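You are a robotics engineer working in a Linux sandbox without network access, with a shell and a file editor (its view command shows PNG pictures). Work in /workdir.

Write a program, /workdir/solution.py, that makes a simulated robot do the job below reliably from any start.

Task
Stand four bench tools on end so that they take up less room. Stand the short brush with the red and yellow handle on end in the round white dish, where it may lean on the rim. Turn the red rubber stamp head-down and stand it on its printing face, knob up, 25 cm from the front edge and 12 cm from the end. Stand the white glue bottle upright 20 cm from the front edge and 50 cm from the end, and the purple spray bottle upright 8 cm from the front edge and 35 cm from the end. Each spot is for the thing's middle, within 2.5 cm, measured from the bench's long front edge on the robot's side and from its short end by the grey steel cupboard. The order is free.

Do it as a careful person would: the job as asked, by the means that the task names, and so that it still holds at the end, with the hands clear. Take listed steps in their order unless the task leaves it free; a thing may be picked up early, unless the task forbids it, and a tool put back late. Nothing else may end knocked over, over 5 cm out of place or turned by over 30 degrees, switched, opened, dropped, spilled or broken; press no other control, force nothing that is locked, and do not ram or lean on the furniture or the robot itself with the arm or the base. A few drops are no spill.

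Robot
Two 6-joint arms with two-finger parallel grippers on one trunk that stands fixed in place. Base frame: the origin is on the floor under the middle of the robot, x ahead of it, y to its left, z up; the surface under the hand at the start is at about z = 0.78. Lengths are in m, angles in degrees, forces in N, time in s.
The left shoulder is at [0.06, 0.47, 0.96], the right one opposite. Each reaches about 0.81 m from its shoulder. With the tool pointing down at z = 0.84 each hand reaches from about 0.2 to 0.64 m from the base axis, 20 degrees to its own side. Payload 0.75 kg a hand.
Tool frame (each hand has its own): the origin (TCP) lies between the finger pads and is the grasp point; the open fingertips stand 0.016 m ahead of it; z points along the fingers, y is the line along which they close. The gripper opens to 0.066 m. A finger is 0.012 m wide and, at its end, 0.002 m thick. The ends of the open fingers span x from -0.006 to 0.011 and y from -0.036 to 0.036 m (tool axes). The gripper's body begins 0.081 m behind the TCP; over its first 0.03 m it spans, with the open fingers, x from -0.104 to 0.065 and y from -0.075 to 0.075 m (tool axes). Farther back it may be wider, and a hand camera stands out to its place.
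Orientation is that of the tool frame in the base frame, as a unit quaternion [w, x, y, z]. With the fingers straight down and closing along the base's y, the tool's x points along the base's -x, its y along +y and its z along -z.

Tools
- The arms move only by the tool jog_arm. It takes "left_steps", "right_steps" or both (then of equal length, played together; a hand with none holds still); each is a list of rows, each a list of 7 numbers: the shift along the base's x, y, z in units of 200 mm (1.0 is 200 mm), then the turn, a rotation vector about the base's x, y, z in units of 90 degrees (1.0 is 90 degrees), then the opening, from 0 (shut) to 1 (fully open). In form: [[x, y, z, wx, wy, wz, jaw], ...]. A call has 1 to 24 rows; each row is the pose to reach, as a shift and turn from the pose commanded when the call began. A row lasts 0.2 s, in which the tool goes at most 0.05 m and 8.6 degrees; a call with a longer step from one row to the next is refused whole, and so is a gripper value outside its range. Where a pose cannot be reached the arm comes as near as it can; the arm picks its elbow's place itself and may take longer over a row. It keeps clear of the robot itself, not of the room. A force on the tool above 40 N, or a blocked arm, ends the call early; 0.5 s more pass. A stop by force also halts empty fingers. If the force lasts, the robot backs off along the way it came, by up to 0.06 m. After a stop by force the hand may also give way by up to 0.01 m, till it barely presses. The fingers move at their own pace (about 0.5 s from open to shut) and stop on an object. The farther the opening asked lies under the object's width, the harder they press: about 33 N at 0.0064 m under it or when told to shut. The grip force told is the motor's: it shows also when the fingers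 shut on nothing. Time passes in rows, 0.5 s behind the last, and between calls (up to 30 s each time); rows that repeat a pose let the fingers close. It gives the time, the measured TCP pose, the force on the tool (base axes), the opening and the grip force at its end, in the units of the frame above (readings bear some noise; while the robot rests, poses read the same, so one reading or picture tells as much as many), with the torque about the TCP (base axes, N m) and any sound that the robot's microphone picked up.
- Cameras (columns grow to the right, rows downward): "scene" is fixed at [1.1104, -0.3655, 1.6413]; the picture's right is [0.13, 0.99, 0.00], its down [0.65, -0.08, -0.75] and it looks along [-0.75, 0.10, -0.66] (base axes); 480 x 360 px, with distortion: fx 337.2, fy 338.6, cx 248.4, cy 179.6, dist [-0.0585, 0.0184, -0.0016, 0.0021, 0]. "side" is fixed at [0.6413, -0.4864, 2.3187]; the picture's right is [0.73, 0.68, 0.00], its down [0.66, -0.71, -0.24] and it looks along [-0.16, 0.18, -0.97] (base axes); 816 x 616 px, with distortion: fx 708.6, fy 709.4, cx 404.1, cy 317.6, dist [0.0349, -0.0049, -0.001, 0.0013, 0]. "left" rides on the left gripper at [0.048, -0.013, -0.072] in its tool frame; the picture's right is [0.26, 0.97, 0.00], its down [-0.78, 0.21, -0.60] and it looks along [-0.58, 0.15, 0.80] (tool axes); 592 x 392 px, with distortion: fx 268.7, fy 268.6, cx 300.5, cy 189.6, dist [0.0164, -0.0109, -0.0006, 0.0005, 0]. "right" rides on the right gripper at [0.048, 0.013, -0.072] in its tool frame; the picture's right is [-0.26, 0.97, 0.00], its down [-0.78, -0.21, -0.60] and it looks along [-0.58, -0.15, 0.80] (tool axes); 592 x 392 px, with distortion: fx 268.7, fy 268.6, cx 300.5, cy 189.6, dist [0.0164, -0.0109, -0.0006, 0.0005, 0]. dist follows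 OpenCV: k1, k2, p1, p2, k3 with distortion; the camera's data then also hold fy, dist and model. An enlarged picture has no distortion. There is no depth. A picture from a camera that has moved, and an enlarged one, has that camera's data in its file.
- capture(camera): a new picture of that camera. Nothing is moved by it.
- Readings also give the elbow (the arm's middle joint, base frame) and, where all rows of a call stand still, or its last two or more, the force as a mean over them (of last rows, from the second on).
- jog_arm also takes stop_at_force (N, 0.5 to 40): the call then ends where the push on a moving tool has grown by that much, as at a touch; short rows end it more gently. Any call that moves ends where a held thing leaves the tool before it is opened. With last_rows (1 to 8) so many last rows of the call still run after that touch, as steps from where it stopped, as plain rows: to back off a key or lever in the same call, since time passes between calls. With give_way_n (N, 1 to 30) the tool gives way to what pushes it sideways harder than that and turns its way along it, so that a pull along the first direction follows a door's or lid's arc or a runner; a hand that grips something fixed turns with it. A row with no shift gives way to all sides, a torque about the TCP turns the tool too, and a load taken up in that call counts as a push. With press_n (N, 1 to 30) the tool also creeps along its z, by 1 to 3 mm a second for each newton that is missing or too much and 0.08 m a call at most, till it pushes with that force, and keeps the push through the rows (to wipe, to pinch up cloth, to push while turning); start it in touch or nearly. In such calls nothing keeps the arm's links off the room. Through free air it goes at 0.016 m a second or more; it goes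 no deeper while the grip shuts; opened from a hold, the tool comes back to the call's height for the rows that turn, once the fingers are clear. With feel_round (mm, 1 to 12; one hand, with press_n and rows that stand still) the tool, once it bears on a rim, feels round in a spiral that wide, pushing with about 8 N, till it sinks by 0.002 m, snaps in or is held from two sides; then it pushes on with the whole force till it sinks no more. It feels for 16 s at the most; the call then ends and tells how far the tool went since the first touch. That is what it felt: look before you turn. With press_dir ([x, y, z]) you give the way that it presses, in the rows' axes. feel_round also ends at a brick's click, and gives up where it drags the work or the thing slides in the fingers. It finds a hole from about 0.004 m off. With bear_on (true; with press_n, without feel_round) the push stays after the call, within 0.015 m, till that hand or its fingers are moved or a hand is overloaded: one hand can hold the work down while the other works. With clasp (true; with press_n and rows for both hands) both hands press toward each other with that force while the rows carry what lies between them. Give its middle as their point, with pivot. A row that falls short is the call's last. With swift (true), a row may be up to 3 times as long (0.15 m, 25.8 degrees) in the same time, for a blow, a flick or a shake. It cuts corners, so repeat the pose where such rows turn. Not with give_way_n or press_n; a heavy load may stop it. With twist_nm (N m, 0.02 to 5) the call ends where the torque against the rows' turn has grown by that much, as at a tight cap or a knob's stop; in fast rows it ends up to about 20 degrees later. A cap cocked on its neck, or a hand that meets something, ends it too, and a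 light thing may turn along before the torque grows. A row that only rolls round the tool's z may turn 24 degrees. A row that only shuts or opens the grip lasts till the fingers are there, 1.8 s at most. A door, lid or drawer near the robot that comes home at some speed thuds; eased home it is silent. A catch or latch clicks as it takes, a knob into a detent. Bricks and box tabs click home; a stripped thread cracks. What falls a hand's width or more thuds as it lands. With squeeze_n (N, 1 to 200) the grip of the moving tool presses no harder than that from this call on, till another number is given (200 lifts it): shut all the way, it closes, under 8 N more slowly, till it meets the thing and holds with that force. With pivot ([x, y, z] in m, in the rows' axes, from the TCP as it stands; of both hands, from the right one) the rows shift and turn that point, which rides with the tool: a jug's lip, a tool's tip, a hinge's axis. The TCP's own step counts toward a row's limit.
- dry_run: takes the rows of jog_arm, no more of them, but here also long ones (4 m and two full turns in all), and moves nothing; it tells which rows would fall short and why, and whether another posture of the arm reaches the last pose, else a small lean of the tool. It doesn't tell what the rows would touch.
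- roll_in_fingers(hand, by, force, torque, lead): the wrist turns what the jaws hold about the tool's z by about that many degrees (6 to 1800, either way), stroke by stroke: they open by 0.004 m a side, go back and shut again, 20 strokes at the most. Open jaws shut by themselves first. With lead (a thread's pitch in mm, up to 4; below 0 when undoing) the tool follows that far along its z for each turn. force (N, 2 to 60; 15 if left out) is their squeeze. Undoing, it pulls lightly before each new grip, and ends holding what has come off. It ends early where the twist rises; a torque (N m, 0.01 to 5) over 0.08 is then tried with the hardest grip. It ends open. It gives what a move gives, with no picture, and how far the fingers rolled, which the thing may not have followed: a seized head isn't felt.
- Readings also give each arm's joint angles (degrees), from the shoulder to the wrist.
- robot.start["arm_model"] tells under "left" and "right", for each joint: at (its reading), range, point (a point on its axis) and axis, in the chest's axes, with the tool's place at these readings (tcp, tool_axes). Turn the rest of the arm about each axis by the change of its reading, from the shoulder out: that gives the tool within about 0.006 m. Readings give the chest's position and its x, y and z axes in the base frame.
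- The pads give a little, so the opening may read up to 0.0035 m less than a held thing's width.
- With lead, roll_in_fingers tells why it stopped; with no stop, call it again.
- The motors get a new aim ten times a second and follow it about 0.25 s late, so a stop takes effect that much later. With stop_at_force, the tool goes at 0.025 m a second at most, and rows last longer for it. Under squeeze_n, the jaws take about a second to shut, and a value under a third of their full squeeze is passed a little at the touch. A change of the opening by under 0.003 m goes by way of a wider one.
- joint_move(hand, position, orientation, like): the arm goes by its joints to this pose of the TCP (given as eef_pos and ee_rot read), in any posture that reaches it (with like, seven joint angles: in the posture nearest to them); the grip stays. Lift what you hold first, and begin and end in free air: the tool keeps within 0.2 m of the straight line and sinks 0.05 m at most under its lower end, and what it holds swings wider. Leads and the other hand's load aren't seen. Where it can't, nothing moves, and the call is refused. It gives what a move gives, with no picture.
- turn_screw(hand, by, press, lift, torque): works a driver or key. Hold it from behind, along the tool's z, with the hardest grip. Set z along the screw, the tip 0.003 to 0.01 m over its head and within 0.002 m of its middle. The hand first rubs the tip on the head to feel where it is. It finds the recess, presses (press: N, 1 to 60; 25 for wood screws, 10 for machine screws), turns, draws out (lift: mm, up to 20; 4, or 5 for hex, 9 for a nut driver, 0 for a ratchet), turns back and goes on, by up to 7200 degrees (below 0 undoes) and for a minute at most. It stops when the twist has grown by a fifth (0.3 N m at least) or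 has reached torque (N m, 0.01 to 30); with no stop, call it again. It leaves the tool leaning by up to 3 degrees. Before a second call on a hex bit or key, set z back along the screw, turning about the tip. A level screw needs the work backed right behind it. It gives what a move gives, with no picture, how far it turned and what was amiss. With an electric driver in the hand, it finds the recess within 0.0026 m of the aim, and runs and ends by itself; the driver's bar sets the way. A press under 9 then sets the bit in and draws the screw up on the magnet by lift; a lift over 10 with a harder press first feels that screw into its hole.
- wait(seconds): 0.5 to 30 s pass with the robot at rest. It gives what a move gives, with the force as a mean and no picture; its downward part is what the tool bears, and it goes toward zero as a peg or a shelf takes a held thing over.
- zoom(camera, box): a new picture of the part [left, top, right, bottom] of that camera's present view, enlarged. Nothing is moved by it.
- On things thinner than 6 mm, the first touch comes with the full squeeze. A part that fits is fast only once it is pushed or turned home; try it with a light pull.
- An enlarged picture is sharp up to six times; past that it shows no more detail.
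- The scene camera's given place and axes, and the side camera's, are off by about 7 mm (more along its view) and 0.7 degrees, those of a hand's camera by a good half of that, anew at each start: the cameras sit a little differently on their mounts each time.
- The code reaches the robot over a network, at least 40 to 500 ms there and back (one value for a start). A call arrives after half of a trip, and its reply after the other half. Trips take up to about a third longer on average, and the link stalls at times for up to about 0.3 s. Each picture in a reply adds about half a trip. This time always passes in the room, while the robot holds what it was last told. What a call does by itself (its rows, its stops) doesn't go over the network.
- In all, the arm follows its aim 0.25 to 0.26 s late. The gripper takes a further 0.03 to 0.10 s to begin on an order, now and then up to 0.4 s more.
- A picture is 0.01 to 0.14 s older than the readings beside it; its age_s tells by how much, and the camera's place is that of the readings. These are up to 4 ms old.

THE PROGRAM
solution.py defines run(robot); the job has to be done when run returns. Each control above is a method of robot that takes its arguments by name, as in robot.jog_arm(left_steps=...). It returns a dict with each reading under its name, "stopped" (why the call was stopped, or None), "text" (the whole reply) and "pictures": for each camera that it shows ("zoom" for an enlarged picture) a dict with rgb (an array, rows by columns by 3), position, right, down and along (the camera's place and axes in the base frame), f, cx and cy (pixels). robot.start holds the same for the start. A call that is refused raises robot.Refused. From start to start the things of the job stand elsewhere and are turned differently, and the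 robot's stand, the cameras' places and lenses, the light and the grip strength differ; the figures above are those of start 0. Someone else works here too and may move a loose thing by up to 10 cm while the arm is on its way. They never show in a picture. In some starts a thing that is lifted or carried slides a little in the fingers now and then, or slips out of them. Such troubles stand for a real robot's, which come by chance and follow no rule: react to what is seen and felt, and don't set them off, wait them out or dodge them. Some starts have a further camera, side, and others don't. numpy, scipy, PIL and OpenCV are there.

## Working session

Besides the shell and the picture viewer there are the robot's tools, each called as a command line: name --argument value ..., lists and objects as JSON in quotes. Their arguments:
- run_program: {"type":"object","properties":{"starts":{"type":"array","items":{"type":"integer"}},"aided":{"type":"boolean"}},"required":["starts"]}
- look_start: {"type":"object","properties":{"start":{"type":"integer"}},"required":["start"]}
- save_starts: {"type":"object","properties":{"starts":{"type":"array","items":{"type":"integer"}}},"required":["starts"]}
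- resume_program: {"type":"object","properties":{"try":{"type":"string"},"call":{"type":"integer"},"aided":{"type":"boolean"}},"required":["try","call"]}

Start 0 reads:
t: 0.0
left_eef_pos: [0.2614, 0.1261, 1.077]
left_ee_rot: [-0.003, 0.001, 1.0, 0.005]
left_ft_force: [-0.5, -0.2, -0.1]
left_ft_torque: [0.0, 0.03, -0.01]
left_grip_width: 0.0661
left_finger_force: 0.0
left_joint angles: [59.6, 8.3, 0.0, 76.2, 0.0, 96.2, 59.5]
left_elbow: [0.1129, 0.3831, 1.2493]
right_eef_pos: [0.3125, -0.1675, 1.1092]
right_ee_rot: [-0.003, -0.001, 1.0, -0.003]
right_ft_force: [0.6, 0.2, 0.2]
right_ft_torque: [0.04, 0.01, 0.03]
right_grip_width: 0.0661
right_finger_force: 0.2
right_joint angles: [50.1, 8.3, 0.0, 70.1, 0.0, 102.2, 50.0]
right_elbow: [0.1257, -0.395, 1.2494]
chest position: [0.0, -0.0, 0.9599]
chest axes: [[1.0, 0.0, 0.0], [0.0, 1.0, 0.0], [0.0, 0.0, 1.0]]
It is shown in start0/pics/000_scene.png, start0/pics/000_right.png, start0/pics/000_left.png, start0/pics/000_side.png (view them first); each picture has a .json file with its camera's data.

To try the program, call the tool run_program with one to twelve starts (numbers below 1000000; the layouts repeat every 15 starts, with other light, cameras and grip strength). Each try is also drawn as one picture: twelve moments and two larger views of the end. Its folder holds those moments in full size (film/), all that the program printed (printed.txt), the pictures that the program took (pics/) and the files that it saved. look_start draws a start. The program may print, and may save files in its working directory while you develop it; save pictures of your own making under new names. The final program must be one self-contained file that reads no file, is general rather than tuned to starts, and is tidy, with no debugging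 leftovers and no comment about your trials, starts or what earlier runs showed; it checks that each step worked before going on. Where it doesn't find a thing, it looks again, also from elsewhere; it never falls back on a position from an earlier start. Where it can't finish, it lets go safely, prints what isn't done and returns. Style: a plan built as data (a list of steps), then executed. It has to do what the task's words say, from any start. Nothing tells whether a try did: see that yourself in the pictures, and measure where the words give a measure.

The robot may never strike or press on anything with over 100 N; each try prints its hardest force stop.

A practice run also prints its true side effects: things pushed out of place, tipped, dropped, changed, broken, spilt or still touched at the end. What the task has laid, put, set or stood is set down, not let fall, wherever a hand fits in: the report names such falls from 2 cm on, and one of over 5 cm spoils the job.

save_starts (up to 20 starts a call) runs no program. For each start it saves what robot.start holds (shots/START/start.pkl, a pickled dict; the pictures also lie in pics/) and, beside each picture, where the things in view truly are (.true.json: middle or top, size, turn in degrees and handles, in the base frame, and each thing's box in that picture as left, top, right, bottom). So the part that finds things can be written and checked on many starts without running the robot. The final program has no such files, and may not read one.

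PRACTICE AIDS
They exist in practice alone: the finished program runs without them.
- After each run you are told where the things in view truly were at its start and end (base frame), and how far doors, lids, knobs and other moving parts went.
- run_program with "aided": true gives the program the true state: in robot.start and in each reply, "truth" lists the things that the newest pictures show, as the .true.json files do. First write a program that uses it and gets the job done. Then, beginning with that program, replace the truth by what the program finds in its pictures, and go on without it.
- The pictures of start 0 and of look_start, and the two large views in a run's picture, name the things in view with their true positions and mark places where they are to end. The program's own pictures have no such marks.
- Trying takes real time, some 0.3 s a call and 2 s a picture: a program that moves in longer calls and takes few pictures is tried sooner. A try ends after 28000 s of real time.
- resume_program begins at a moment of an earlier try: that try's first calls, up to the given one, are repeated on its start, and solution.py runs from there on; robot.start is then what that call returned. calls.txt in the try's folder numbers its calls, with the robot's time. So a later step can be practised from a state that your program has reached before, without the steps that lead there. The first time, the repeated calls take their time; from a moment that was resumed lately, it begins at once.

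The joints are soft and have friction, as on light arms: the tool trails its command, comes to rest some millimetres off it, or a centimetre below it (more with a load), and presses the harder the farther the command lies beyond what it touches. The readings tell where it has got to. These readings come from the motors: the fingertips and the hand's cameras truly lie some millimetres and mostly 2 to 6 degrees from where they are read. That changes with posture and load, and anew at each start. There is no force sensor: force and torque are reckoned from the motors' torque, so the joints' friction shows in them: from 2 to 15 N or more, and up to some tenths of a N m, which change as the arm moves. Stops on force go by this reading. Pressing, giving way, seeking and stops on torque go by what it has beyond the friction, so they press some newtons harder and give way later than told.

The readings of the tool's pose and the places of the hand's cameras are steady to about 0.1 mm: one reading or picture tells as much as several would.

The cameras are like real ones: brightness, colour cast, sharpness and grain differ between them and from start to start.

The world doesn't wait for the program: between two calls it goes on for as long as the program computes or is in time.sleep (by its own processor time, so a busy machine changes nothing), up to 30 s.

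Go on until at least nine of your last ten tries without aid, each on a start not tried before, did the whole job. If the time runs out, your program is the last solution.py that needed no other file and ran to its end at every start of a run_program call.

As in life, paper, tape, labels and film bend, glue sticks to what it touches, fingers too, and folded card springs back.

```bash
cd /workdir; ls -laR . | head -50; nproc; free -g; python3 -V; pip list 2>/dev/null | head -50
```

```text
.:
total 16
drwxr-xr-x  4 agent agent 4096 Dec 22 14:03 .
drwxr-xr-x 22 root  root  4096 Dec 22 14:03 ..
drwxr-xr-x  2 agent agent 4096 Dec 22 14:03 pics
drwxr-xr-x  3 agent agent 4096 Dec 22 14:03 start0

./pics:
total 8
drwxr-xr-x 2 agent agent 4096 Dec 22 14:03 .
drwxr-xr-x 4 agent agent 4096 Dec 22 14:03 ..

./start0:
total 12
drwxr-xr-x 3 agent agent 4096 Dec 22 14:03 .
drwxr-xr-x 4 agent agent 4096 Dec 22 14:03 ..
drwxr-xr-x 2 agent agent 4096 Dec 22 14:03 pics

./start0/pics:
total 1528
drwxr-xr-x 2 agent agent   4096 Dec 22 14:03 .
drwxr-xr-x 3 agent agent   4096 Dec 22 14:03 ..
-rw-r--r-- 1 agent agent    277 Jan  1  1970 000_left.json
-rw-r--r-- 1 agent agent 314452 Jan  1  1970 000_left.png
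-rw-r--r-- 1 agent agent    276 Jan  1  1970 000_right.json
-rw-r--r-- 1 agent agent 302813 Jan  1  1970 000_right.png
-rw-r--r-- 1 agent agent    276 Jan  1  1970 000_scene.json
-rw-r--r-- 1 agent agent 248300 Jan  1  1970 000_scene.png
-rw-r--r-- 1 agent agent    275 Jan  1  1970 000_side.json
-rw-r--r-- 1 agent agent 667901 Jan  1  1970 000_side.png
2
               total        used        free      shared  buff/cache   available
Mem:               3           0           3           0           0           3
Swap:              0           0           0
Python 3.13.15
```

View /workdir/start0/pics/000_scene.png

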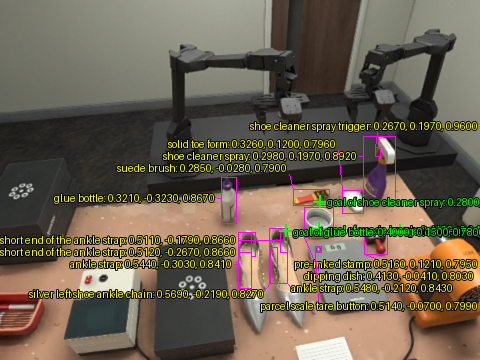

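View /workdir/start0/pics/000_side.png

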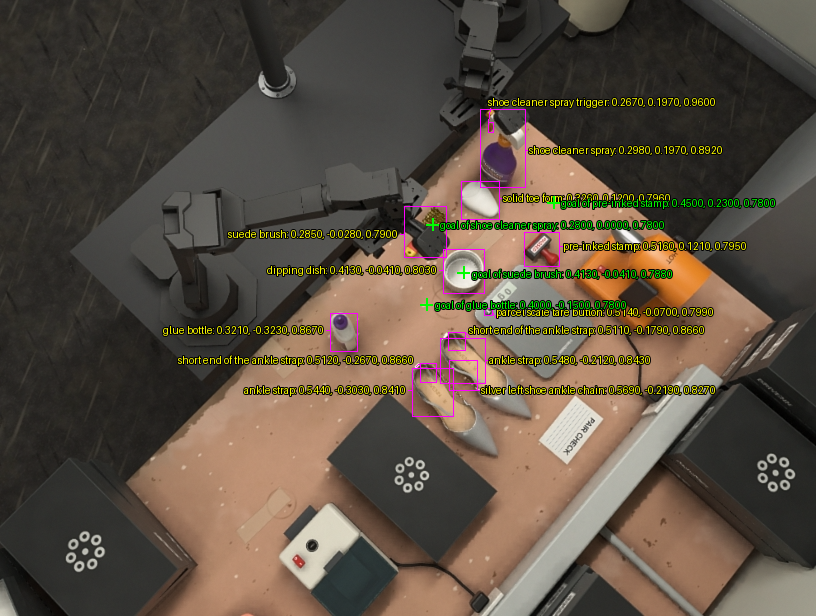

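View /workdir/start0/pics/000_left.png

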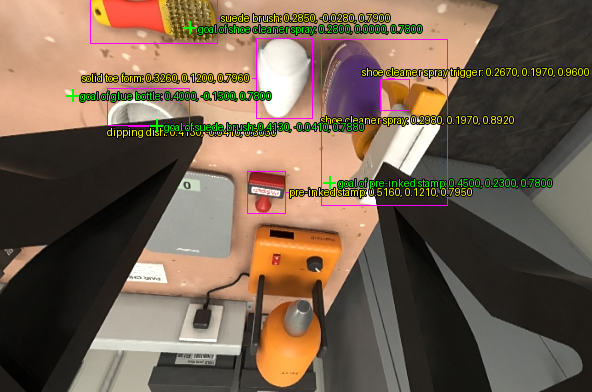

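View /workdir/start0/pics/000_right.png

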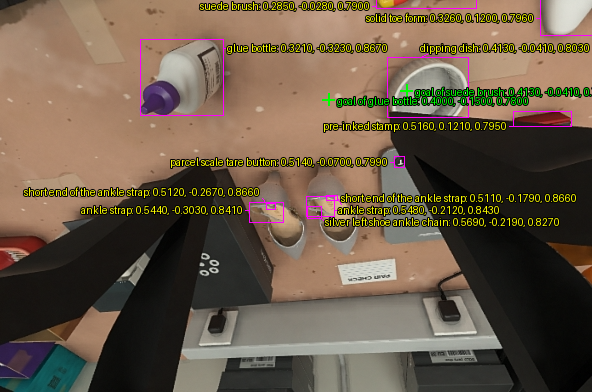

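save_starts --starts '[0,1,2,3,4,5,6,7,8,9,10,11,12,13,14]'

```text
shots/0: start.pkl, pics/000_scene.true.json, pics/000_right.true.json, pics/000_left.true.json, pics/000_side.true.json
shots/1: start.pkl, pics/000_scene.true.json, pics/000_right.true.json, pics/000_left.true.json, pics/000_side.true.json
shots/2: start.pkl, pics/000_scene.true.json, pics/000_right.true.json, pics/000_left.true.json, pics/000_side.true.json
shots/3: start.pkl, pics/000_scene.true.json, pics/000_right.true.json, pics/000_left.true.json, pics/000_side.true.json
shots/4: start.pkl, pics/000_scene.true.json, pics/000_right.true.json, pics/000_left.true.json, pics/000_side.true.json
shots/5: start.pkl, pics/000_scene.true.json, pics/000_right.true.json, pics/000_left.true.json, pics/000_side.true.json
shots/6: start.pkl, pics/000_scene.true.json, pics/000_right.true.json, pics/000_left.true.json, pics/000_side.true.json
shots/7: start.pkl, pics/000_scene.true.json, pics/000_right.true.json, pics/000_left.true.json, pics/000_side.true.json
shots/8: start.pkl, pics/000_scene.true.json, pics/000_right.true.json, pics/000_left.true.json, pics/000_side.true.json
shots/9: start.pkl, pics/000_scene.true.json, pics/000_right.true.json, pics/000_left.true.json, pics/000_side.true.json
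shots/10: start.pkl, pics/000_scene.true.json, pics/000_right.true.json, pics/000_left.true.json, pics/000_side.true.json
shots/11: start.pkl, pics/000_scene.true.json, pics/000_right.true.json, pics/000_left.true.json, pics/000_side.true.json
shots/12: start.pkl, pics/000_scene.true.json, pics/000_right.true.json, pics/000_left.true.json, pics/000_side.true.json
shots/13: start.pkl, pics/000_scene.true.json, pics/000_right.true.json, pics/000_left.true.json, pics/000_side.true.json
shots/14: start.pkl, pics/000_scene.true.json, pics/000_right.true.json, pics/000_left.true.json, pics/000_side.true.json
```

```bash
cd /workdir; cat start0/pics/*.json; python3 -c "
import numpy, scipy, PIL, cv2
print(numpy.__version__, scipy.__version__, PIL.__version__, cv2.__version__)"; python3 -c "import matplotlib" ; python3 -c "import sklearn"; python3 -c "import torch"; which gcc g++
```

```text
{"position": [0.2138, 0.1123, 1.1497], "right": [-0.2537, 0.9672, 0.0124], "down": [0.7789, 0.1968, 0.5954], "along": [0.5735, 0.1607, -0.8033], "f": 268.7, "cx": 300.5, "cy": 189.6, "fy": 268.6, "dist": [0.0164, -0.0109, -0.0006, 0.0005, 0], "model": "radial", "age_s": 0.025}{"position": [0.2648, -0.155, 1.1821], "right": [0.2546, 0.967, -0.007], "down": [0.779, -0.2007, 0.5941], "along": [0.5731, -0.1567, -0.8044], "f": 268.7, "cx": 300.5, "cy": 189.6, "fy": 268.6, "dist": [0.0164, -0.0109, -0.0006, 0.0005, 0], "model": "radial", "age_s": 0.046}{"position": [1.1104, -0.3655, 1.6413], "right": [0.1266, 0.992, 0.0], "down": [0.6518, -0.0832, -0.7538], "along": [-0.7478, 0.0954, -0.6571], "f": 337.2, "cx": 248.4, "cy": 179.6, "fy": 338.6, "dist": [-0.0585, 0.0184, -0.0016, 0.0021, 0], "model": "radial", "age_s": 0.058}{"position": [0.6413, -0.4864, 2.3187], "right": [0.7335, 0.6796, 0.0], "down":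 [0.6599, -0.7123, -0.2392], "along": [-0.1625, 0.1754, -0.971], "f": 708.6, "cx": 404.1, "cy": 317.6, "fy": 709.4, "dist": [0.0349, -0.0049, -0.001, 0.0013, 0], "model": "radial", "age_s": 0.113}2.3.5 1.16.1 12.3.0 4.12.0Traceback (most recent call last):
  File "<string>", line 1, in <module>
    import matplotlib
ModuleNotFoundError: No module named 'matplotlib'
Traceback (most recent call last):
  File "<string>", line 1, in <module>
    import sklearn
ModuleNotFoundError: No module named 'sklearn'
Traceback (most recent call last):
  File "<string>", line 1, in <module>
    import torch
ModuleNotFoundError: No module named 'torch'
which: no gcc in (/usr/local/sbin:/usr/local/bin:/usr/sbin:/usr/bin:/sbin:/bin)
which: no g++ in (/usr/local/sbin:/usr/local/bin:/usr/sbin:/usr/bin:/sbin:/bin)
```

```bash
cd /workdir; ls -R shots/0; cat shots/0/pics/000_side.true.json | python3 -m json.tool | head -300; python3 -c "
import pickle
s=pickle.load(open('shots/0/start.pkl','rb'))
for k,v in s.items():
    if k=='pictures':
        for c,p in v.items():
            print(c,{a:(b.shape if a=='rgb' else b) for a,b in p.items()})
    else: print(k,repr(v))
"
```

```text
shots/0:
pics
start.pkl

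shots/0/pics:
000_left.json
000_left.png
000_left.true.json
000_right.json
000_right.png
000_right.true.json
000_scene.json
000_scene.png
000_scene.true.json
000_side.json
000_side.png
000_side.true.json
{
    "time_s": 0.0,
    "things": [
        {
            "name": "suede brush",
            "centre": [
                0.285,
                -0.028,
                0.79
            ],
            "size": [
                0.132,
                0.04,
                0.02
            ],
            "yaw": 98.0,
            "tilt": 0,
            "foot_top_z": [
                0.78,
                0.8
            ],
            "box": [
                404,
                206,
                446,
                257
            ]
        },
        {
            "name": "dip dish",
            "top": [
                0.413,
                -0.041,
                0.788
            ],
            "size": [
                0.058,
                0.058
            ],
            "yaw": -18.0
        },
        {
            "name": "shoe cleaner spray",
            "centre": [
                0.298,
                0.197,
                0.892
            ],
            "size": [
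                0.099,
                0.052,
                0.225
            ],
            "yaw": 0.0,
            "tilt": 0,
            "foot_top_z": [
                0.78,
                1.005
            ],
            "box": [
                480,
                109,
                525,
                187
            ]
        },
        {
            "name": "bench end",
            "top": [
                0.37,
                0.11,
                0.78
            ],
            "size": [
                0.4,
                0.31
            ],
            "yaw": -90.0
        },
        {
            "name": "pre-inked stamp",
            "centre": [
                0.516,
                0.121,
                0.795
            ],
            "size": [
                0.06,
                0.03,
                0.072
            ],
            "yaw": -91.0,
            "tilt": 90,
            "foot_top_z": [
                0.78,
                0.81
            ],
            "box": [
                524,
                232,
                559,
                266
            ]
        },
        {
            "name": "glue bottle",
            "centre": [
                0.321,
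                -0.323,
                0.867
            ],
            "size": [
                0.066,
                0.042,
                0.175
            ],
            "yaw": -21.0,
            "tilt": 0,
            "foot_top_z": [
                0.78,
                0.955
            ],
            "box": [
                330,
                313,
                357,
                351
            ]
        },
        {
            "name": "packing strip",
            "top": [
                0.34,
                -0.47,
                0.78
            ],
            "size": [
                0.74,
                0.25
            ],
            "yaw": -90.0
        },
        {
            "name": "shoe cleaner spray trigger",
            "centre": [
                0.267,
                0.197,
                0.96
            ],
            "handles": [
                [
                    0.26,
                    0.197,
                    0.955
                ]
            ],
            "moves": "turns",
            "axis": [
                0.0,
                -1.0,
                0.0
            ],
            "pivot": [
                0.271,
                0.197,
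                0.983
            ],
            "now": -0.0,
            "shut_open": [
                0.0,
                20.0
            ],
            "box": [
                488,
                122,
                493,
                132
            ]
        },
        {
            "name": "solid toe form",
            "centre": [
                0.326,
                0.12,
                0.796
            ],
            "size": [
                0.068,
                0.097,
                0.032
            ],
            "yaw": -90.0,
            "tilt": 0,
            "foot_top_z": [
                0.78,
                0.812
            ],
            "box": [
                461,
                181,
                499,
                219
            ]
        },
        {
            "name": "short end of the ankle strap",
            "centre": [
                0.511,
                -0.179,
                0.866
            ],
            "corners": [
                [
                    0.535,
                    -0.178,
                    0.839
                ],
                [
                    0.535,
                    -0.178,
                    0.839
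                ],
                [
                    0.495,
                    -0.183,
                    0.892
                ],
                [
                    0.492,
                    -0.188,
                    0.89
                ]
            ],
            "top_z": 0.892,
            "box": [
                448,
                332,
                465,
                350
            ]
        },
        {
            "name": "short end of the ankle strap",
            "centre": [
                0.512,
                -0.267,
                0.866
            ],
            "corners": [
                [
                    0.536,
                    -0.268,
                    0.839
                ],
                [
                    0.536,
                    -0.268,
                    0.839
                ],
                [
                    0.496,
                    -0.269,
                    0.892
                ],
                [
                    0.492,
                    -0.274,
                    0.89
                ]
            ],
            "top_z": 0.892,
            "box": [
                420,
                363,
                436,
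                382
            ]
        },
        {
            "name": "dipping dish",
            "centre": [
                0.413,
                -0.041,
                0.803
            ],
            "size": [
                0.09,
                0.088,
                0.046
            ],
            "yaw": -18.0,
            "tilt": 0,
            "foot_top_z": [
                0.78,
                0.826
            ],
            "box": [
                443,
                249,
                484,
stopped None
text 't: 0.0\nleft_eef_pos: [0.2614, 0.1261, 1.077]\nleft_ee_rot: [-0.003, 0.001, 1.0, 0.005]\nleft_ft_force: [-0.5, -0.2, -0.1]\nleft_ft_torque: [0.0, 0.03, -0.01]\nleft_grip_width: 0.0661\nleft_finger_force: 0.0\nleft_joint angles: [59.6, 8.3, 0.0, 76.2, 0.0, 96.2, 59.5]\nleft_elbow: [0.1129, 0.3831, 1.2493]\nright_eef_pos: [0.3125, -0.1675, 1.1092]\nright_ee_rot: [-0.003, -0.001, 1.0, -0.003]\nright_ft_force: [0.6, 0.2, 0.2]\nright_ft_torque: [0.04, 0.01, 0.03]\nright_grip_width: 0.0661\nright_finger_force: 0.2\nright_joint angles: [50.1, 8.3, 0.0, 70.1, 0.0, 102.2, 50.0]\nright_elbow: [0.1257, -0.395, 1.2494]\nchest position: [0.0, -0.0, 0.9599]\nchest axes: [[1.0, 0.0, 0.0], [0.0, 1.0, 0.0], [0.0, 0.0, 1.0]]'
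t 0.0
left_eef_pos [0.2614, 0.1261, 1.077]
left_ee_rot [-0.003, 0.001, 1.0, 0.005]
left_ft_force [-0.5, -0.2, -0.1]
left_ft_torque [0.0, 0.03, -0.01]
left_grip_width 0.0661
left_finger_force 0.0
left_joint angles [59.6, 8.3, 0.0, 76.2, 0.0, 96.2, 59.5]
left_elbow [0.1129, 0.3831, 1.2493]
right_eef_pos [0.3125, -0.1675, 1.1092]
right_ee_rot [-0.003, -0.001, 1.0, -0.003]
right_ft_force [0.6, 0.2, 0.2]
right_ft_torque [0.04, 0.01, 0.03]
right_grip_width 0.0661
right_finger_force 0.2
right_joint angles [50.1, 8.3, 0.0, 70.1, 0.0, 102.2, 50.0]
right_elbow [0.1257, -0.395, 1.2494]
chest position [0.0, -0.0, 0.9599]
chest axes [[1.0, 0.0, 0.0], [0.0, 1.0, 0.0], [0.0, 0.0, 1.0]]
scene {'position': array([ 1.1104, -0.3655,  1.6413]), 'right': array([0.1266, 0.992 , 0.    ]), 'down': array([ 0.6518, -0.0832, -0.7538]), 'along': array([-0.7478,  0.0954, -0.6571]), 'f': 337.2, 'cx': 248.4, 'cy': 179.6, 'fy': 338.6, 'dist': array([-0.0585,  0.0184, -0.0016,  0.0021,  0.    ]), 'model': 'radial', 'age_s': 0.058, 'rgb': (360, 480, 3)}
right {'position': array([ 0.2648, -0.155 ,  1.1821]), 'right': array([ 0.2546,  0.967 , -0.007 ]), 'down': array([ 0.779 , -0.2007,  0.5941]), 'along': array([ 0.5731, -0.1567, -0.8044]), 'f': 268.7, 'cx': 300.5, 'cy': 189.6, 'fy': 268.6, 'dist': array([ 0.0164, -0.0109, -0.0006,  0.0005,  0.    ]), 'model': 'radial', 'age_s': 0.046, 'rgb': (392, 592, 3)}
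left {'position': array([0.2138, 0.1123, 1.1497]), 'right': array([-0.2537,  0.9672,  0.0124]), 'down': array([0.7789, 0.1968, 0.5954]), 'along': array([ 0.5735,  0.1607, -0.8033]), 'f': 268.7, 'cx': 300.5, 'cy': 189.6, 'fy': 268.6, 'dist': array([ 0.0164, -0.0109, -0.0006,  0.0005,  0.    ]), 'model': 'radial', 'age_s': 0.025, 'rgb': (392, 592, 3)}
side {'position': array([ 0.6413, -0.4864,  2.3187]), 'right': array([0.7335, 0.6796, 0.    ]), 'down': array([ 0.6599, -0.7123, -0.2392]), 'along': array([-0.1625,  0.1754, -0.971 ]), 'f': 708.6, 'cx': 404.1, 'cy': 317.6, 'fy': 709.4, 'dist': array([ 0.0349, -0.0049, -0.001 ,  0.0013,  0.    ]), 'model': 'radial', 'age_s': 0.113, 'rgb': (616, 816, 3)}
arm_model {'left': {'at': [59.63, 8.33, 0.0, 76.21, 0.02, 96.17, 59.48], 'range': [[-175.0, 175.0], [-104.0, 70.0], [0.0, 0.0], [2.0, 178.0], [-175.0, 175.0], [-105.0, 126.0], [-175.0, 175.0]], 'point': [[0.06, 0.47, -0.048], [0.06, 0.47, 0.0], [0.06, 0.47, 0.0], [0.1118, 0.3817, 0.2882], [0.2124, 0.2099, 0.3073], [0.2628, 0.124, 0.3168], [0.2621, 0.1251, 0.212]], 'axis': [[0.0, 0.0, -1.0], [0.8628, 0.5056, 0.0], [0.0, 0.0, 0.0], [0.8628, 0.5056, 0.0], [-0.5033, 0.8588, -0.0952], [0.8628, 0.5056, -0.0004], [0.0065, -0.0104, 0.9999]], 'slides': [False, False, False, False, False, False, False], 'tcp': [0.2615, 0.1261, 0.1171], 'tool_axes': [[-1.0, 0.0019, 0.0057], [0.0019, 0.9999, 0.0104], [-0.0057, 0.0104, -0.9999]]}, 'right': {'at': [50.14, 8.27, 0.0, 70.09, 0.04, 102.22, 50.0], 'range': [[-175.0, 175.0], [-104.0, 70.0], [0.0, 0.0], [2.0, 178.0], [-175.0, 175.0], [-105.0, 126.0], [-175.0, 175.0]], 'point': [[0.06, -0.47, -0.0481], [0.06, -0.47, 0.0], [0.06, -0.47, 0.0], [0.1254, -0.3916, 0.2883], [0.251, -0.2413, 0.3287], [0.3138, -0.1661, 0.3488], [0.313, -0.1669, 0.2441]], 'axis':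 [[0.0, 0.0, 1.0], [-0.7676, 0.6409, 0.0], [0.0, 0.0, 0.0], [-0.7676, 0.6409, 0.0], [0.6277, 0.7518, 0.2018], [-0.7677, 0.6408, 0.0006], [-0.007, -0.0074, -0.9999]], 'slides': [False, False, False, False, False, False, False], 'tcp': [0.3124, -0.1676, 0.1491], 'tool_axes': [[-1.0, -0.0017, 0.0062], [-0.0018, 1.0, -0.0073], [-0.0062, -0.0074, -1.0]]}}
```

```bash
cd /workdir; cat > /tmp/summ.py <<'E'
import json,glob,pickle,sys
for i in map(int,sys.argv[1:]):
    s=pickle.load(open(f'shots/{i}/start.pkl','rb'))
    print('=====',i,list(s['pictures']),s['left_eef_pos'],s['right_eef_pos'],s['chest position'], s['pictures']['scene']['position'], s['pictures'].get('side',{}).get('position'))
    T={}
    for f in glob.glob(f'shots/{i}/pics/*.true.json'):
        for t in json.load(open(f))['things']:
            T[t['name']]=t
    for n in sorted(T):
        t=T[n]
        if 'strap' in n or 'chain' in n or 'trigger' in n or 'button' in n: continue
        print('  ',n,t.get('centre',t.get('top')),t.get('size'),t.get('yaw'),t.get('tilt'))
E
python3 /tmp/summ.py $(seq 0 14); python3 -c "
import json
for t in json.load(open('shots/0/pics/000_side.true.json'))['things']: print(t)
print(json.load(open('shots/0/pics/000_side.true.json')).keys())"
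```

```text
===== 0 ['scene', 'right', 'left', 'side'] [0.2614, 0.1261, 1.077] [0.3125, -0.1675, 1.1092] [0.0, -0.0, 0.9599] [ 1.1104 -0.3655  1.6413] [ 0.6413 -0.4864  2.3187]
   bench end [0.37, 0.11, 0.78] [0.4, 0.31] -90.0 None
   dip dish [0.413, -0.041, 0.788] [0.058, 0.058] -18.0 None
   dipping dish [0.413, -0.041, 0.803] [0.09, 0.088, 0.046] -18.0 0
   glue bottle [0.321, -0.323, 0.867] [0.066, 0.042, 0.175] -21.0 0
   packing strip [0.34, -0.47, 0.78] [0.74, 0.25] -90.0 None
   pre-inked stamp [0.516, 0.121, 0.795] [0.06, 0.03, 0.072] -91.0 90
   shoe cleaner spray [0.298, 0.197, 0.892] [0.099, 0.052, 0.225] 0.0 0
   solid toe form [0.326, 0.12, 0.796] [0.068, 0.097, 0.032] -90.0 0
   suede brush [0.285, -0.028, 0.79] [0.132, 0.04, 0.02] 98.0 0
===== 1 ['scene', 'right', 'left', 'side'] [0.3571, 0.2177, 1.0637] [0.2794, -0.0785, 1.0593] [0.0001, 0.0001, 0.9601] [ 1.1351 -0.4119  1.5905] [ 0.6067 -0.4072  1.9727]
   bench end [0.37, 0.11, 0.78] [0.4, 0.31] -90.0 None
   blower switch [0.64, 0.16, 0.836] None None None
   dip dish [0.426, -0.022, 0.788] [0.058, 0.058] -81.0 None
   dipping dish [0.426, -0.022, 0.803] [0.09, 0.088, 0.046] -81.0 0
   glue bottle [0.339, -0.175, 0.867] [0.066, 0.042, 0.175] -176.0 0
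   heat dial [0.638, 0.235, 0.84] None None None
   packing strip [0.34, -0.47, 0.78] [0.74, 0.25] -90.0 None
   pre-inked stamp [0.516, 0.121, 0.795] [0.06, 0.03, 0.072] -91.0 90
   shoe cleaner spray [0.294, 0.185, 0.892] [0.099, 0.052, 0.225] 0.0 0
   solid toe form [0.326, 0.12, 0.796] [0.068, 0.097, 0.032] -90.0 0
   suede brush [0.264, -0.076, 0.79] [0.132, 0.04, 0.02] 129.0 0
===== 2 ['scene', 'right', 'left', 'side'] [0.3208, 0.1502, 1.0561] [0.3269, -0.1359, 1.04] [-0.0001, 0.0, 0.9599] [ 0.9132 -0.3264  1.8289] [ 0.2792 -0.0264  2.0034]
   bench end [0.37, 0.11, 0.78] [0.4, 0.31] -90.0 None
   dip dish [0.403, 0.007, 0.788] [0.058, 0.058] -1.0 None
   dipping dish [0.403, 0.007, 0.803] [0.09, 0.088, 0.046] -1.0 0
   glue bottle [0.339, -0.362, 0.867] [0.066, 0.042, 0.175] -50.0 0
   packing strip [0.34, -0.47, 0.78] [0.74, 0.25] -90.0 None
   pre-inked stamp [0.516, 0.121, 0.795] [0.06, 0.03, 0.072] -91.0 90
   shoe cleaner spray [0.273, 0.123, 0.892] [0.099, 0.052, 0.225] 0.0 0
   solid toe form [0.392, 0.118, 0.796] [0.068, 0.097, 0.032] -89.0 0
   suede brush [0.302, 0.003, 0.79] [0.132, 0.04, 0.02] 68.0 0
===== 3 ['scene', 'right', 'left', 'side'] [0.3329, 0.1218, 1.0288] [0.3207, -0.1501, 1.0265] [0.0001, 0.0, 0.9601] [0.8477 0.1741 1.7618] [ 0.2417 -0.3377  2.0267]
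   bench end [0.37, 0.11, 0.78] [0.4, 0.31] -90.0 None
   dip dish [0.417, -0.033, 0.788] [0.058, 0.058] -91.0 None
   dipping dish [0.417, -0.033, 0.803] [0.09, 0.088, 0.046] -91.0 0
   glue bottle [0.331, -0.309, 0.867] [0.066, 0.042, 0.175] -67.0 0
   packing strip [0.34, -0.47, 0.78] [0.74, 0.25] -90.0 None
   pre-inked stamp [0.516, 0.121, 0.795] [0.06, 0.03, 0.072] -91.0 90
   shoe cleaner spray [0.28, 0.138, 0.892] [0.099, 0.052, 0.225] 0.0 0
   solid toe form [0.392, 0.107, 0.796] [0.068, 0.097, 0.032] -84.0 0
   suede brush [0.307, -0.001, 0.79] [0.132, 0.04, 0.02] -88.0 0
===== 4 ['scene', 'right', 'left', 'side'] [0.3093, 0.1723, 1.0971] [0.2786, -0.0806, 1.065] [-0.0001, -0.0001, 0.9599] [ 0.8798 -0.7837  1.6859] [ 0.0817 -0.3395  2.0096]
   bench end [0.37, 0.11, 0.78] [0.4, 0.31] -90.0 None
   dip dish [0.415, -0.03, 0.788] [0.058, 0.058] -114.0 None
   dipping dish [0.415, -0.03, 0.803] [0.09, 0.088, 0.046] -114.0 0
   glue bottle [0.333, -0.3, 0.867] [0.066, 0.042, 0.175] 104.0 0
   left party shoe [0.611, -0.185, 0.834] [0.076, 0.247, 0.108] -86.0 0
   packing strip [0.34, -0.47, 0.78] [0.74, 0.25] -90.0 None
   pre-inked stamp [0.516, 0.121, 0.795] [0.06, 0.03, 0.072] -91.0 90
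   shoe cleaner spray [0.291, 0.227, 0.892] [0.099, 0.052, 0.225] 0.0 0
   solid toe form [0.326, 0.12, 0.796] [0.068, 0.097, 0.032] -90.0 0
   suede brush [0.258, 0.046, 0.79] [0.132, 0.04, 0.02] -33.0 0
===== 5 ['scene', 'right', 'left', 'side'] [0.3659, 0.203, 0.9978] [0.3384, -0.1028, 0.9973] [0.0001, -0.0, 0.9599] [ 1.0253 -0.2821  1.7272] [ 0.3832 -0.3253  2.0288]
   bench end [0.37, 0.11, 0.78] [0.4, 0.31] -90.0 None
   dip dish [0.411, 0.005, 0.788] [0.058, 0.058] 92.0 None
   dipping dish [0.411, 0.005, 0.803] [0.09, 0.088, 0.046] 92.0 0
   glue bottle [0.325, -0.194, 0.867] [0.066, 0.042, 0.175] -137.0 0
   left party shoe [0.611, -0.185, 0.834] [0.076, 0.247, 0.108] -86.0 0
   packing strip [0.34, -0.47, 0.78] [0.74, 0.25] -90.0 None
   pre-inked stamp [0.516, 0.121, 0.795] [0.06, 0.03, 0.072] -91.0 90
   shoe cleaner spray [0.285, 0.279, 0.892] [0.099, 0.052, 0.225] 0.0 0
   solid toe form [0.326, 0.12, 0.796] [0.068, 0.097, 0.032] -90.0 0
   suede brush [0.242, 0.006, 0.79] [0.132, 0.04, 0.02] -100.0 0
===== 6 ['scene', 'right', 'left', 'side'] [0.3044, 0.181, 1.0891] [0.349, -0.0603, 1.0346] [0.0001, 0.0001, 0.96] [ 1.1447 -0.4905  1.6203] [ 0.8134 -0.2722  2.3113]
   bench end [0.42, 0.16, 0.78] [0.4, 0.31] -90.0 None
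   dip dish [0.475, 0.045, 0.788] [0.058, 0.058] 12.0 None
   dipping dish [0.475, 0.045, 0.803] [0.09, 0.088, 0.046] 12.0 0
   glue bottle [0.374, -0.143, 0.867] [0.066, 0.042, 0.175] 92.0 0
   left party shoe [0.661, -0.135, 0.834] [0.076, 0.247, 0.108] -86.0 0
   packing strip [0.39, -0.42, 0.78] [0.74, 0.25] -90.0 None
   pre-inked stamp [0.566, 0.171, 0.795] [0.06, 0.03, 0.072] -91.0 90
   shoe cleaner spray [0.334, 0.363, 0.892] [0.099, 0.052, 0.225] 0.0 0
   solid toe form [0.376, 0.17, 0.796] [0.068, 0.097, 0.032] -90.0 0
   suede brush [0.301, 0.018, 0.79] [0.132, 0.04, 0.02] 41.0 0
===== 7 ['scene', 'right', 'left', 'side'] [0.357, 0.2173, 1.0217] [0.3241, -0.1433, 1.0494] [-0.0001, 0.0001, 0.9598] [ 0.8534 -0.9403  2.0738] [-0.113  -0.207   1.9601]
   bench end [0.37, 0.11, 0.78] [0.4, 0.31] -90.0 None
   dip dish [0.415, -0.031, 0.788] [0.058, 0.058] 135.0 None
   dipping dish [0.415, -0.031, 0.803] [0.09, 0.088, 0.046] 135.0 0
   glue bottle [0.354, -0.27, 0.867] [0.066, 0.042, 0.175] -147.0 0
   heat dial [0.638, 0.235, 0.84] None None None
   packing strip [0.34, -0.47, 0.78] [0.74, 0.25] -90.0 None
   pre-inked stamp [0.516, 0.121, 0.795] [0.06, 0.03, 0.072] -91.0 90
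   shoe cleaner spray [0.292, 0.28, 0.892] [0.099, 0.052, 0.225] 0.0 0
   solid toe form [0.326, 0.12, 0.796] [0.068, 0.097, 0.032] -90.0 0
   suede brush [0.254, -0.03, 0.79] [0.132, 0.04, 0.02] 106.0 0
===== 8 ['scene', 'right', 'left', 'side'] [0.3524, 0.2258, 1.0705] [0.3262, -0.1371, 0.9981] [0.0, 0.0001, 0.9599] [ 1.03   -0.1748  1.7302] [ 0.2701 -0.4231  2.0192]
   bench end [0.37, 0.11, 0.78] [0.4, 0.31] -90.0 None
   dip dish [0.4, -0.047, 0.788] [0.058, 0.058] -177.0 None
   dipping dish [0.4, -0.047, 0.803] [0.09, 0.088, 0.046] -177.0 0
   glue bottle [0.305, -0.157, 0.867] [0.066, 0.042, 0.175] -64.0 0
   packing strip [0.34, -0.47, 0.78] [0.74, 0.25] -90.0 None
   pre-inked stamp [0.516, 0.121, 0.795] [0.06, 0.03, 0.072] -91.0 90
   shoe cleaner spray [0.264, 0.286, 0.892] [0.099, 0.052, 0.225] 0.0 0
   solid toe form [0.326, 0.12, 0.796] [0.068, 0.097, 0.032] -90.0 0
   suede brush [0.274, 0.035, 0.79] [0.132, 0.04, 0.02] -53.0 0
===== 9 ['scene', 'right', 'left', 'side'] [0.3037, 0.1833, 1.0836] [0.3351, -0.1149, 0.9972] [0.0001, -0.0001, 0.9598] [ 1.0029 -0.4844  1.703 ] [ 0.2032 -0.6486  2.3159]
   bench end [0.37, 0.16, 0.78] [0.4, 0.31] -90.0 None
   dip dish [0.41, 0.021, 0.788] [0.058, 0.058] -56.0 None
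   dipping dish [0.41, 0.021, 0.803] [0.09, 0.088, 0.046] -56.0 0
   glue bottle [0.335, -0.262, 0.867] [0.066, 0.042, 0.175] -100.0 0
   packing strip [0.34, -0.42, 0.78] [0.74, 0.25] -90.0 None
   pre-inked stamp [0.516, 0.171, 0.795] [0.06, 0.03, 0.072] -91.0 90
   shoe cleaner spray [0.269, 0.226, 0.892] [0.099, 0.052, 0.225] 0.0 0
   solid toe form [0.326, 0.17, 0.796] [0.068, 0.097, 0.032] -90.0 0
   suede brush [0.241, -0.049, 0.79] [0.132, 0.04, 0.02] 71.0 0
===== 10 ['scene', 'right', 'left', 'side'] [0.4038, 0.2072, 0.9988] [0.3414, -0.0943, 0.9976] [-0.0002, 0.0002, 0.96] [ 0.9621 -0.7263  1.6899] [-0.097  -0.5176  2.3014]
   bench end [0.42, 0.11, 0.78] [0.4, 0.31] -90.0 None
   blower switch [0.689, 0.16, 0.836] None None None
   dip dish [0.457, -0.032, 0.788] [0.058, 0.058] 30.0 None
   dipping dish [0.457, -0.032, 0.803] [0.09, 0.088, 0.046] 30.0 0
   glue bottle [0.375, -0.295, 0.867] [0.066, 0.042, 0.175] 153.0 0
   heat dial [0.688, 0.235, 0.84] None None None
   packing strip [0.39, -0.47, 0.78] [0.74, 0.25] -90.0 None
   pre-inked stamp [0.566, 0.121, 0.795] [0.06, 0.03, 0.072] -91.0 90
   shoe cleaner spray [0.349, 0.262, 0.892] [0.099, 0.052, 0.225] 0.0 0
   solid toe form [0.378, 0.121, 0.796] [0.068, 0.097, 0.032] -89.0 0
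   suede brush [0.299, 0.059, 0.79] [0.132, 0.04, 0.02] -162.0 0
===== 11 ['scene', 'right', 'left', 'side'] [0.3522, 0.2266, 1.0455] [0.3356, -0.1129, 0.998] [0.0002, 0.0002, 0.96] [ 0.9229 -0.3535  1.8403] [ 0.3123 -0.3415  2.0299]
   bench end [0.42, 0.16, 0.78] [0.4, 0.31] -90.0 None
   dip dish [0.453, 0.043, 0.788] [0.058, 0.058] -19.0 None
   dipping dish [0.453, 0.043, 0.803] [0.09, 0.088, 0.046] -19.0 0
   glue bottle [0.374, -0.254, 0.867] [0.066, 0.042, 0.175] -164.0 0
   packing strip [0.39, -0.42, 0.78] [0.74, 0.25] -90.0 None
   pre-inked stamp [0.566, 0.171, 0.795] [0.06, 0.03, 0.072] -91.0 90
   shoe cleaner spray [0.316, 0.263, 0.892] [0.099, 0.052, 0.225] 0.0 0
   solid toe form [0.376, 0.17, 0.796] [0.068, 0.097, 0.032] -90.0 0
   suede brush [0.291, 0.08, 0.79] [0.132, 0.04, 0.02] -128.0 0
===== 12 ['scene', 'right', 'left', 'side'] [0.3317, 0.1229, 0.9982] [0.3354, -0.113, 1.0399] [0.0001, -0.0, 0.96] [ 1.0788 -0.5958  1.6598] [ 0.3989 -0.1495  2.0232]
   bench end [0.42, 0.11, 0.78] [0.4, 0.31] -90.0 None
   dip dish [0.468, -0.003, 0.788] [0.058, 0.058] 176.0 None
   dipping dish [0.468, -0.003, 0.803] [0.09, 0.088, 0.046] 176.0 0
   glue bottle [0.37, -0.36, 0.867] [0.066, 0.042, 0.175] 2.0 0
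   packing strip [0.39, -0.47, 0.78] [0.74, 0.25] -90.0 None
   pre-inked stamp [0.566, 0.121, 0.795] [0.06, 0.03, 0.072] -91.0 90
   shoe cleaner spray [0.301, 0.182, 0.892] [0.099, 0.052, 0.225] 1.0 0
   solid toe form [0.376, 0.12, 0.796] [0.068, 0.097, 0.032] -90.0 0
   suede brush [0.339, -0.066, 0.79] [0.132, 0.04, 0.02] 174.0 0
===== 13 ['scene', 'right', 'left', 'side'] [0.3383, 0.2454, 1.0236] [0.3486, -0.0624, 1.0181] [-0.0, -0.0, 0.96] [1.0497 0.1782 1.6283] [ 0.286  -0.0591  2.009 ]
   bench end [0.42, 0.11, 0.78] [0.4, 0.31] -90.0 None
   dip dish [0.465, -0.015, 0.788] [0.058, 0.058] -26.0 None
   dipping dish [0.465, -0.015, 0.803] [0.09, 0.088, 0.046] -26.0 0
   glue bottle [0.372, -0.15, 0.867] [0.066, 0.042, 0.175] 19.0 0
   left party shoe [0.661, -0.185, 0.834] [0.076, 0.247, 0.108] -86.0 0
   packing strip [0.39, -0.47, 0.78] [0.74, 0.25] -90.0 None
   pre-inked stamp [0.566, 0.121, 0.795] [0.06, 0.03, 0.072] -91.0 90
   shoe cleaner spray [0.334, 0.218, 0.892] [0.099, 0.052, 0.225] 0.0 0
   solid toe form [0.423, 0.126, 0.796] [0.068, 0.097, 0.032] -90.0 0
   suede brush [0.337, 0.054, 0.79] [0.132, 0.04, 0.02] 78.0 0
===== 14 ['scene', 'right', 'left', 'side'] [0.3072, 0.1762, 1.0976] [0.3375, -0.1077, 1.0292] [-0.0001, -0.0, 0.9599] [ 0.9811 -0.0486  1.749 ] [ 0.4643 -0.6302  1.9512]
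   bench end [0.37, 0.11, 0.78] [0.4, 0.31] -90.0 None
   dip dish [0.413, -0.026, 0.788] [0.058, 0.058] -160.0 None
   dipping dish [0.413, -0.026, 0.803] [0.09, 0.088, 0.046] -160.0 0
   glue bottle [0.346, -0.201, 0.867] [0.066, 0.042, 0.175] 62.0 0
   left party shoe [0.611, -0.185, 0.834] [0.076, 0.247, 0.108] -86.0 0
   packing strip [0.34, -0.47, 0.78] [0.74, 0.25] -90.0 None
   pre-inked stamp [0.516, 0.121, 0.795] [0.06, 0.03, 0.072] -91.0 90
   shoe cleaner spray [0.294, 0.27, 0.892] [0.099, 0.052, 0.225] 0.0 0
   solid toe form [0.326, 0.12, 0.796] [0.068, 0.097, 0.032] -90.0 0
   suede brush [0.288, -0.081, 0.79] [0.132, 0.04, 0.02] 78.0 0
{'name': 'suede brush', 'centre': [0.285, -0.028, 0.79], 'size': [0.132, 0.04, 0.02], 'yaw': 98.0, 'tilt': 0, 'foot_top_z': [0.78, 0.8], 'box': [404, 206, 446, 257]}
{'name': 'dip dish', 'top': [0.413, -0.041, 0.788], 'size': [0.058, 0.058], 'yaw': -18.0}
{'name': 'shoe cleaner spray', 'centre': [0.298, 0.197, 0.892], 'size': [0.099, 0.052, 0.225], 'yaw': 0.0, 'tilt': 0, 'foot_top_z': [0.78, 1.005], 'box': [480, 109, 525, 187]}
{'name': 'bench end', 'top': [0.37, 0.11, 0.78], 'size': [0.4, 0.31], 'yaw': -90.0}
{'name': 'pre-inked stamp', 'centre': [0.516, 0.121, 0.795], 'size': [0.06, 0.03, 0.072], 'yaw': -91.0, 'tilt': 90, 'foot_top_z': [0.78, 0.81], 'box': [524, 232, 559, 266]}
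{'name': 'glue bottle', 'centre': [0.321, -0.323, 0.867], 'size': [0.066, 0.042, 0.175], 'yaw': -21.0, 'tilt': 0, 'foot_top_z': [0.78, 0.955], 'box': [330, 313, 357, 351]}
{'name': 'packing strip', 'top': [0.34, -0.47, 0.78], 'size': [0.74, 0.25], 'yaw': -90.0}
{'name': 'shoe cleaner spray trigger', 'centre': [0.267, 0.197, 0.96], 'handles': [[0.26, 0.197, 0.955]], 'moves': 'turns', 'axis': [0.0, -1.0, 0.0], 'pivot': [0.271, 0.197, 0.983], 'now': -0.0, 'shut_open': [0.0, 20.0], 'box': [488, 122, 493, 132]}
{'name': 'solid toe form', 'centre': [0.326, 0.12, 0.796], 'size': [0.068, 0.097, 0.032], 'yaw': -90.0, 'tilt': 0, 'foot_top_z': [0.78, 0.812], 'box': [461, 181, 499, 219]}
{'name': 'short end of the ankle strap', 'centre': [0.511, -0.179, 0.866], 'corners': [[0.535, -0.178, 0.839], [0.535, -0.178, 0.839], [0.495, -0.183, 0.892], [0.492, -0.188, 0.89]], 'top_z': 0.892, 'box': [448, 332, 465, 350]}
{'name': 'short end of the ankle strap', 'centre': [0.512, -0.267, 0.866], 'corners': [[0.536, -0.268, 0.839], [0.536, -0.268, 0.839], [0.496, -0.269, 0.892], [0.492, -0.274, 0.89]], 'top_z': 0.892, 'box': [420, 363, 436, 382]}
{'name': 'dipping dish', 'centre': [0.413, -0.041, 0.803], 'size': [0.09, 0.088, 0.046], 'yaw': -18.0, 'tilt': 0, 'foot_top_z': [0.78, 0.826], 'box': [443, 249, 484, 293]}
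{'name': 'ankle strap', 'centre': [0.548, -0.212, 0.843], 'corners': [[0.608, -0.195, 0.799], [0.612, -0.191, 0.797], [0.493, -0.198, 0.89], [0.497, -0.212, 0.883]], 'top_z': 0.891, 'box': [440, 338, 485, 383]}
{'name': 'ankle strap', 'centre': [0.544, -0.303, 0.841], 'corners': [[0.611, -0.29, 0.797], [0.492, -0.284, 0.89], [0.494, -0.298, 0.883], [0.607, -0.294, 0.799]], 'top_z': 0.891, 'box': [412, 368, 453, 416]}
{'name': 'silver left shoe ankle chain', 'centre': [0.569, -0.219, 0.827], 'moves': 'turns', 'axis': [0.82, 0.04, -0.57], 'pivot': [0.532, -0.221, 0.859], 'now': 0.0, 'shut_open': [-70.0, 70.0], 'box': [449, 360, 477, 390]}
{'name': 'parcel scale tare button', 'centre': [0.514, -0.07, 0.799], 'handles': [[0.514, -0.07, 0.801]], 'moves': 'slides', 'axis': [0.0, 0.0, -1.0], 'now': -0.0, 'shut_open': [0.0, 0.002], 'box': [484, 308, 492, 315]}
dict_keys(['time_s', 'things'])
```

```bash
cd /workdir; mkdir -p v; python3 -c "
import cv2,numpy as np
for cam,sc,n in (('scene',1,4),('side',0.6,4)):
    ims=[]
    for i in range(16):
        im=cv2.imread(f'shots/{min(i,14)}/pics/000_{cam}.png')
        im=cv2.resize(im,(480,360),interpolation=cv2.INTER_AREA)
        cv2.putText(im,str(i),(5,25),0,0.8,(0,255,0),2)
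        ims.append(im)
    cv2.imwrite(f'v/all_{cam}.png',np.vstack([np.hstack(ims[r*4:r*4+4]) for r in range(4)]))
"
```

```text
(no output)
```

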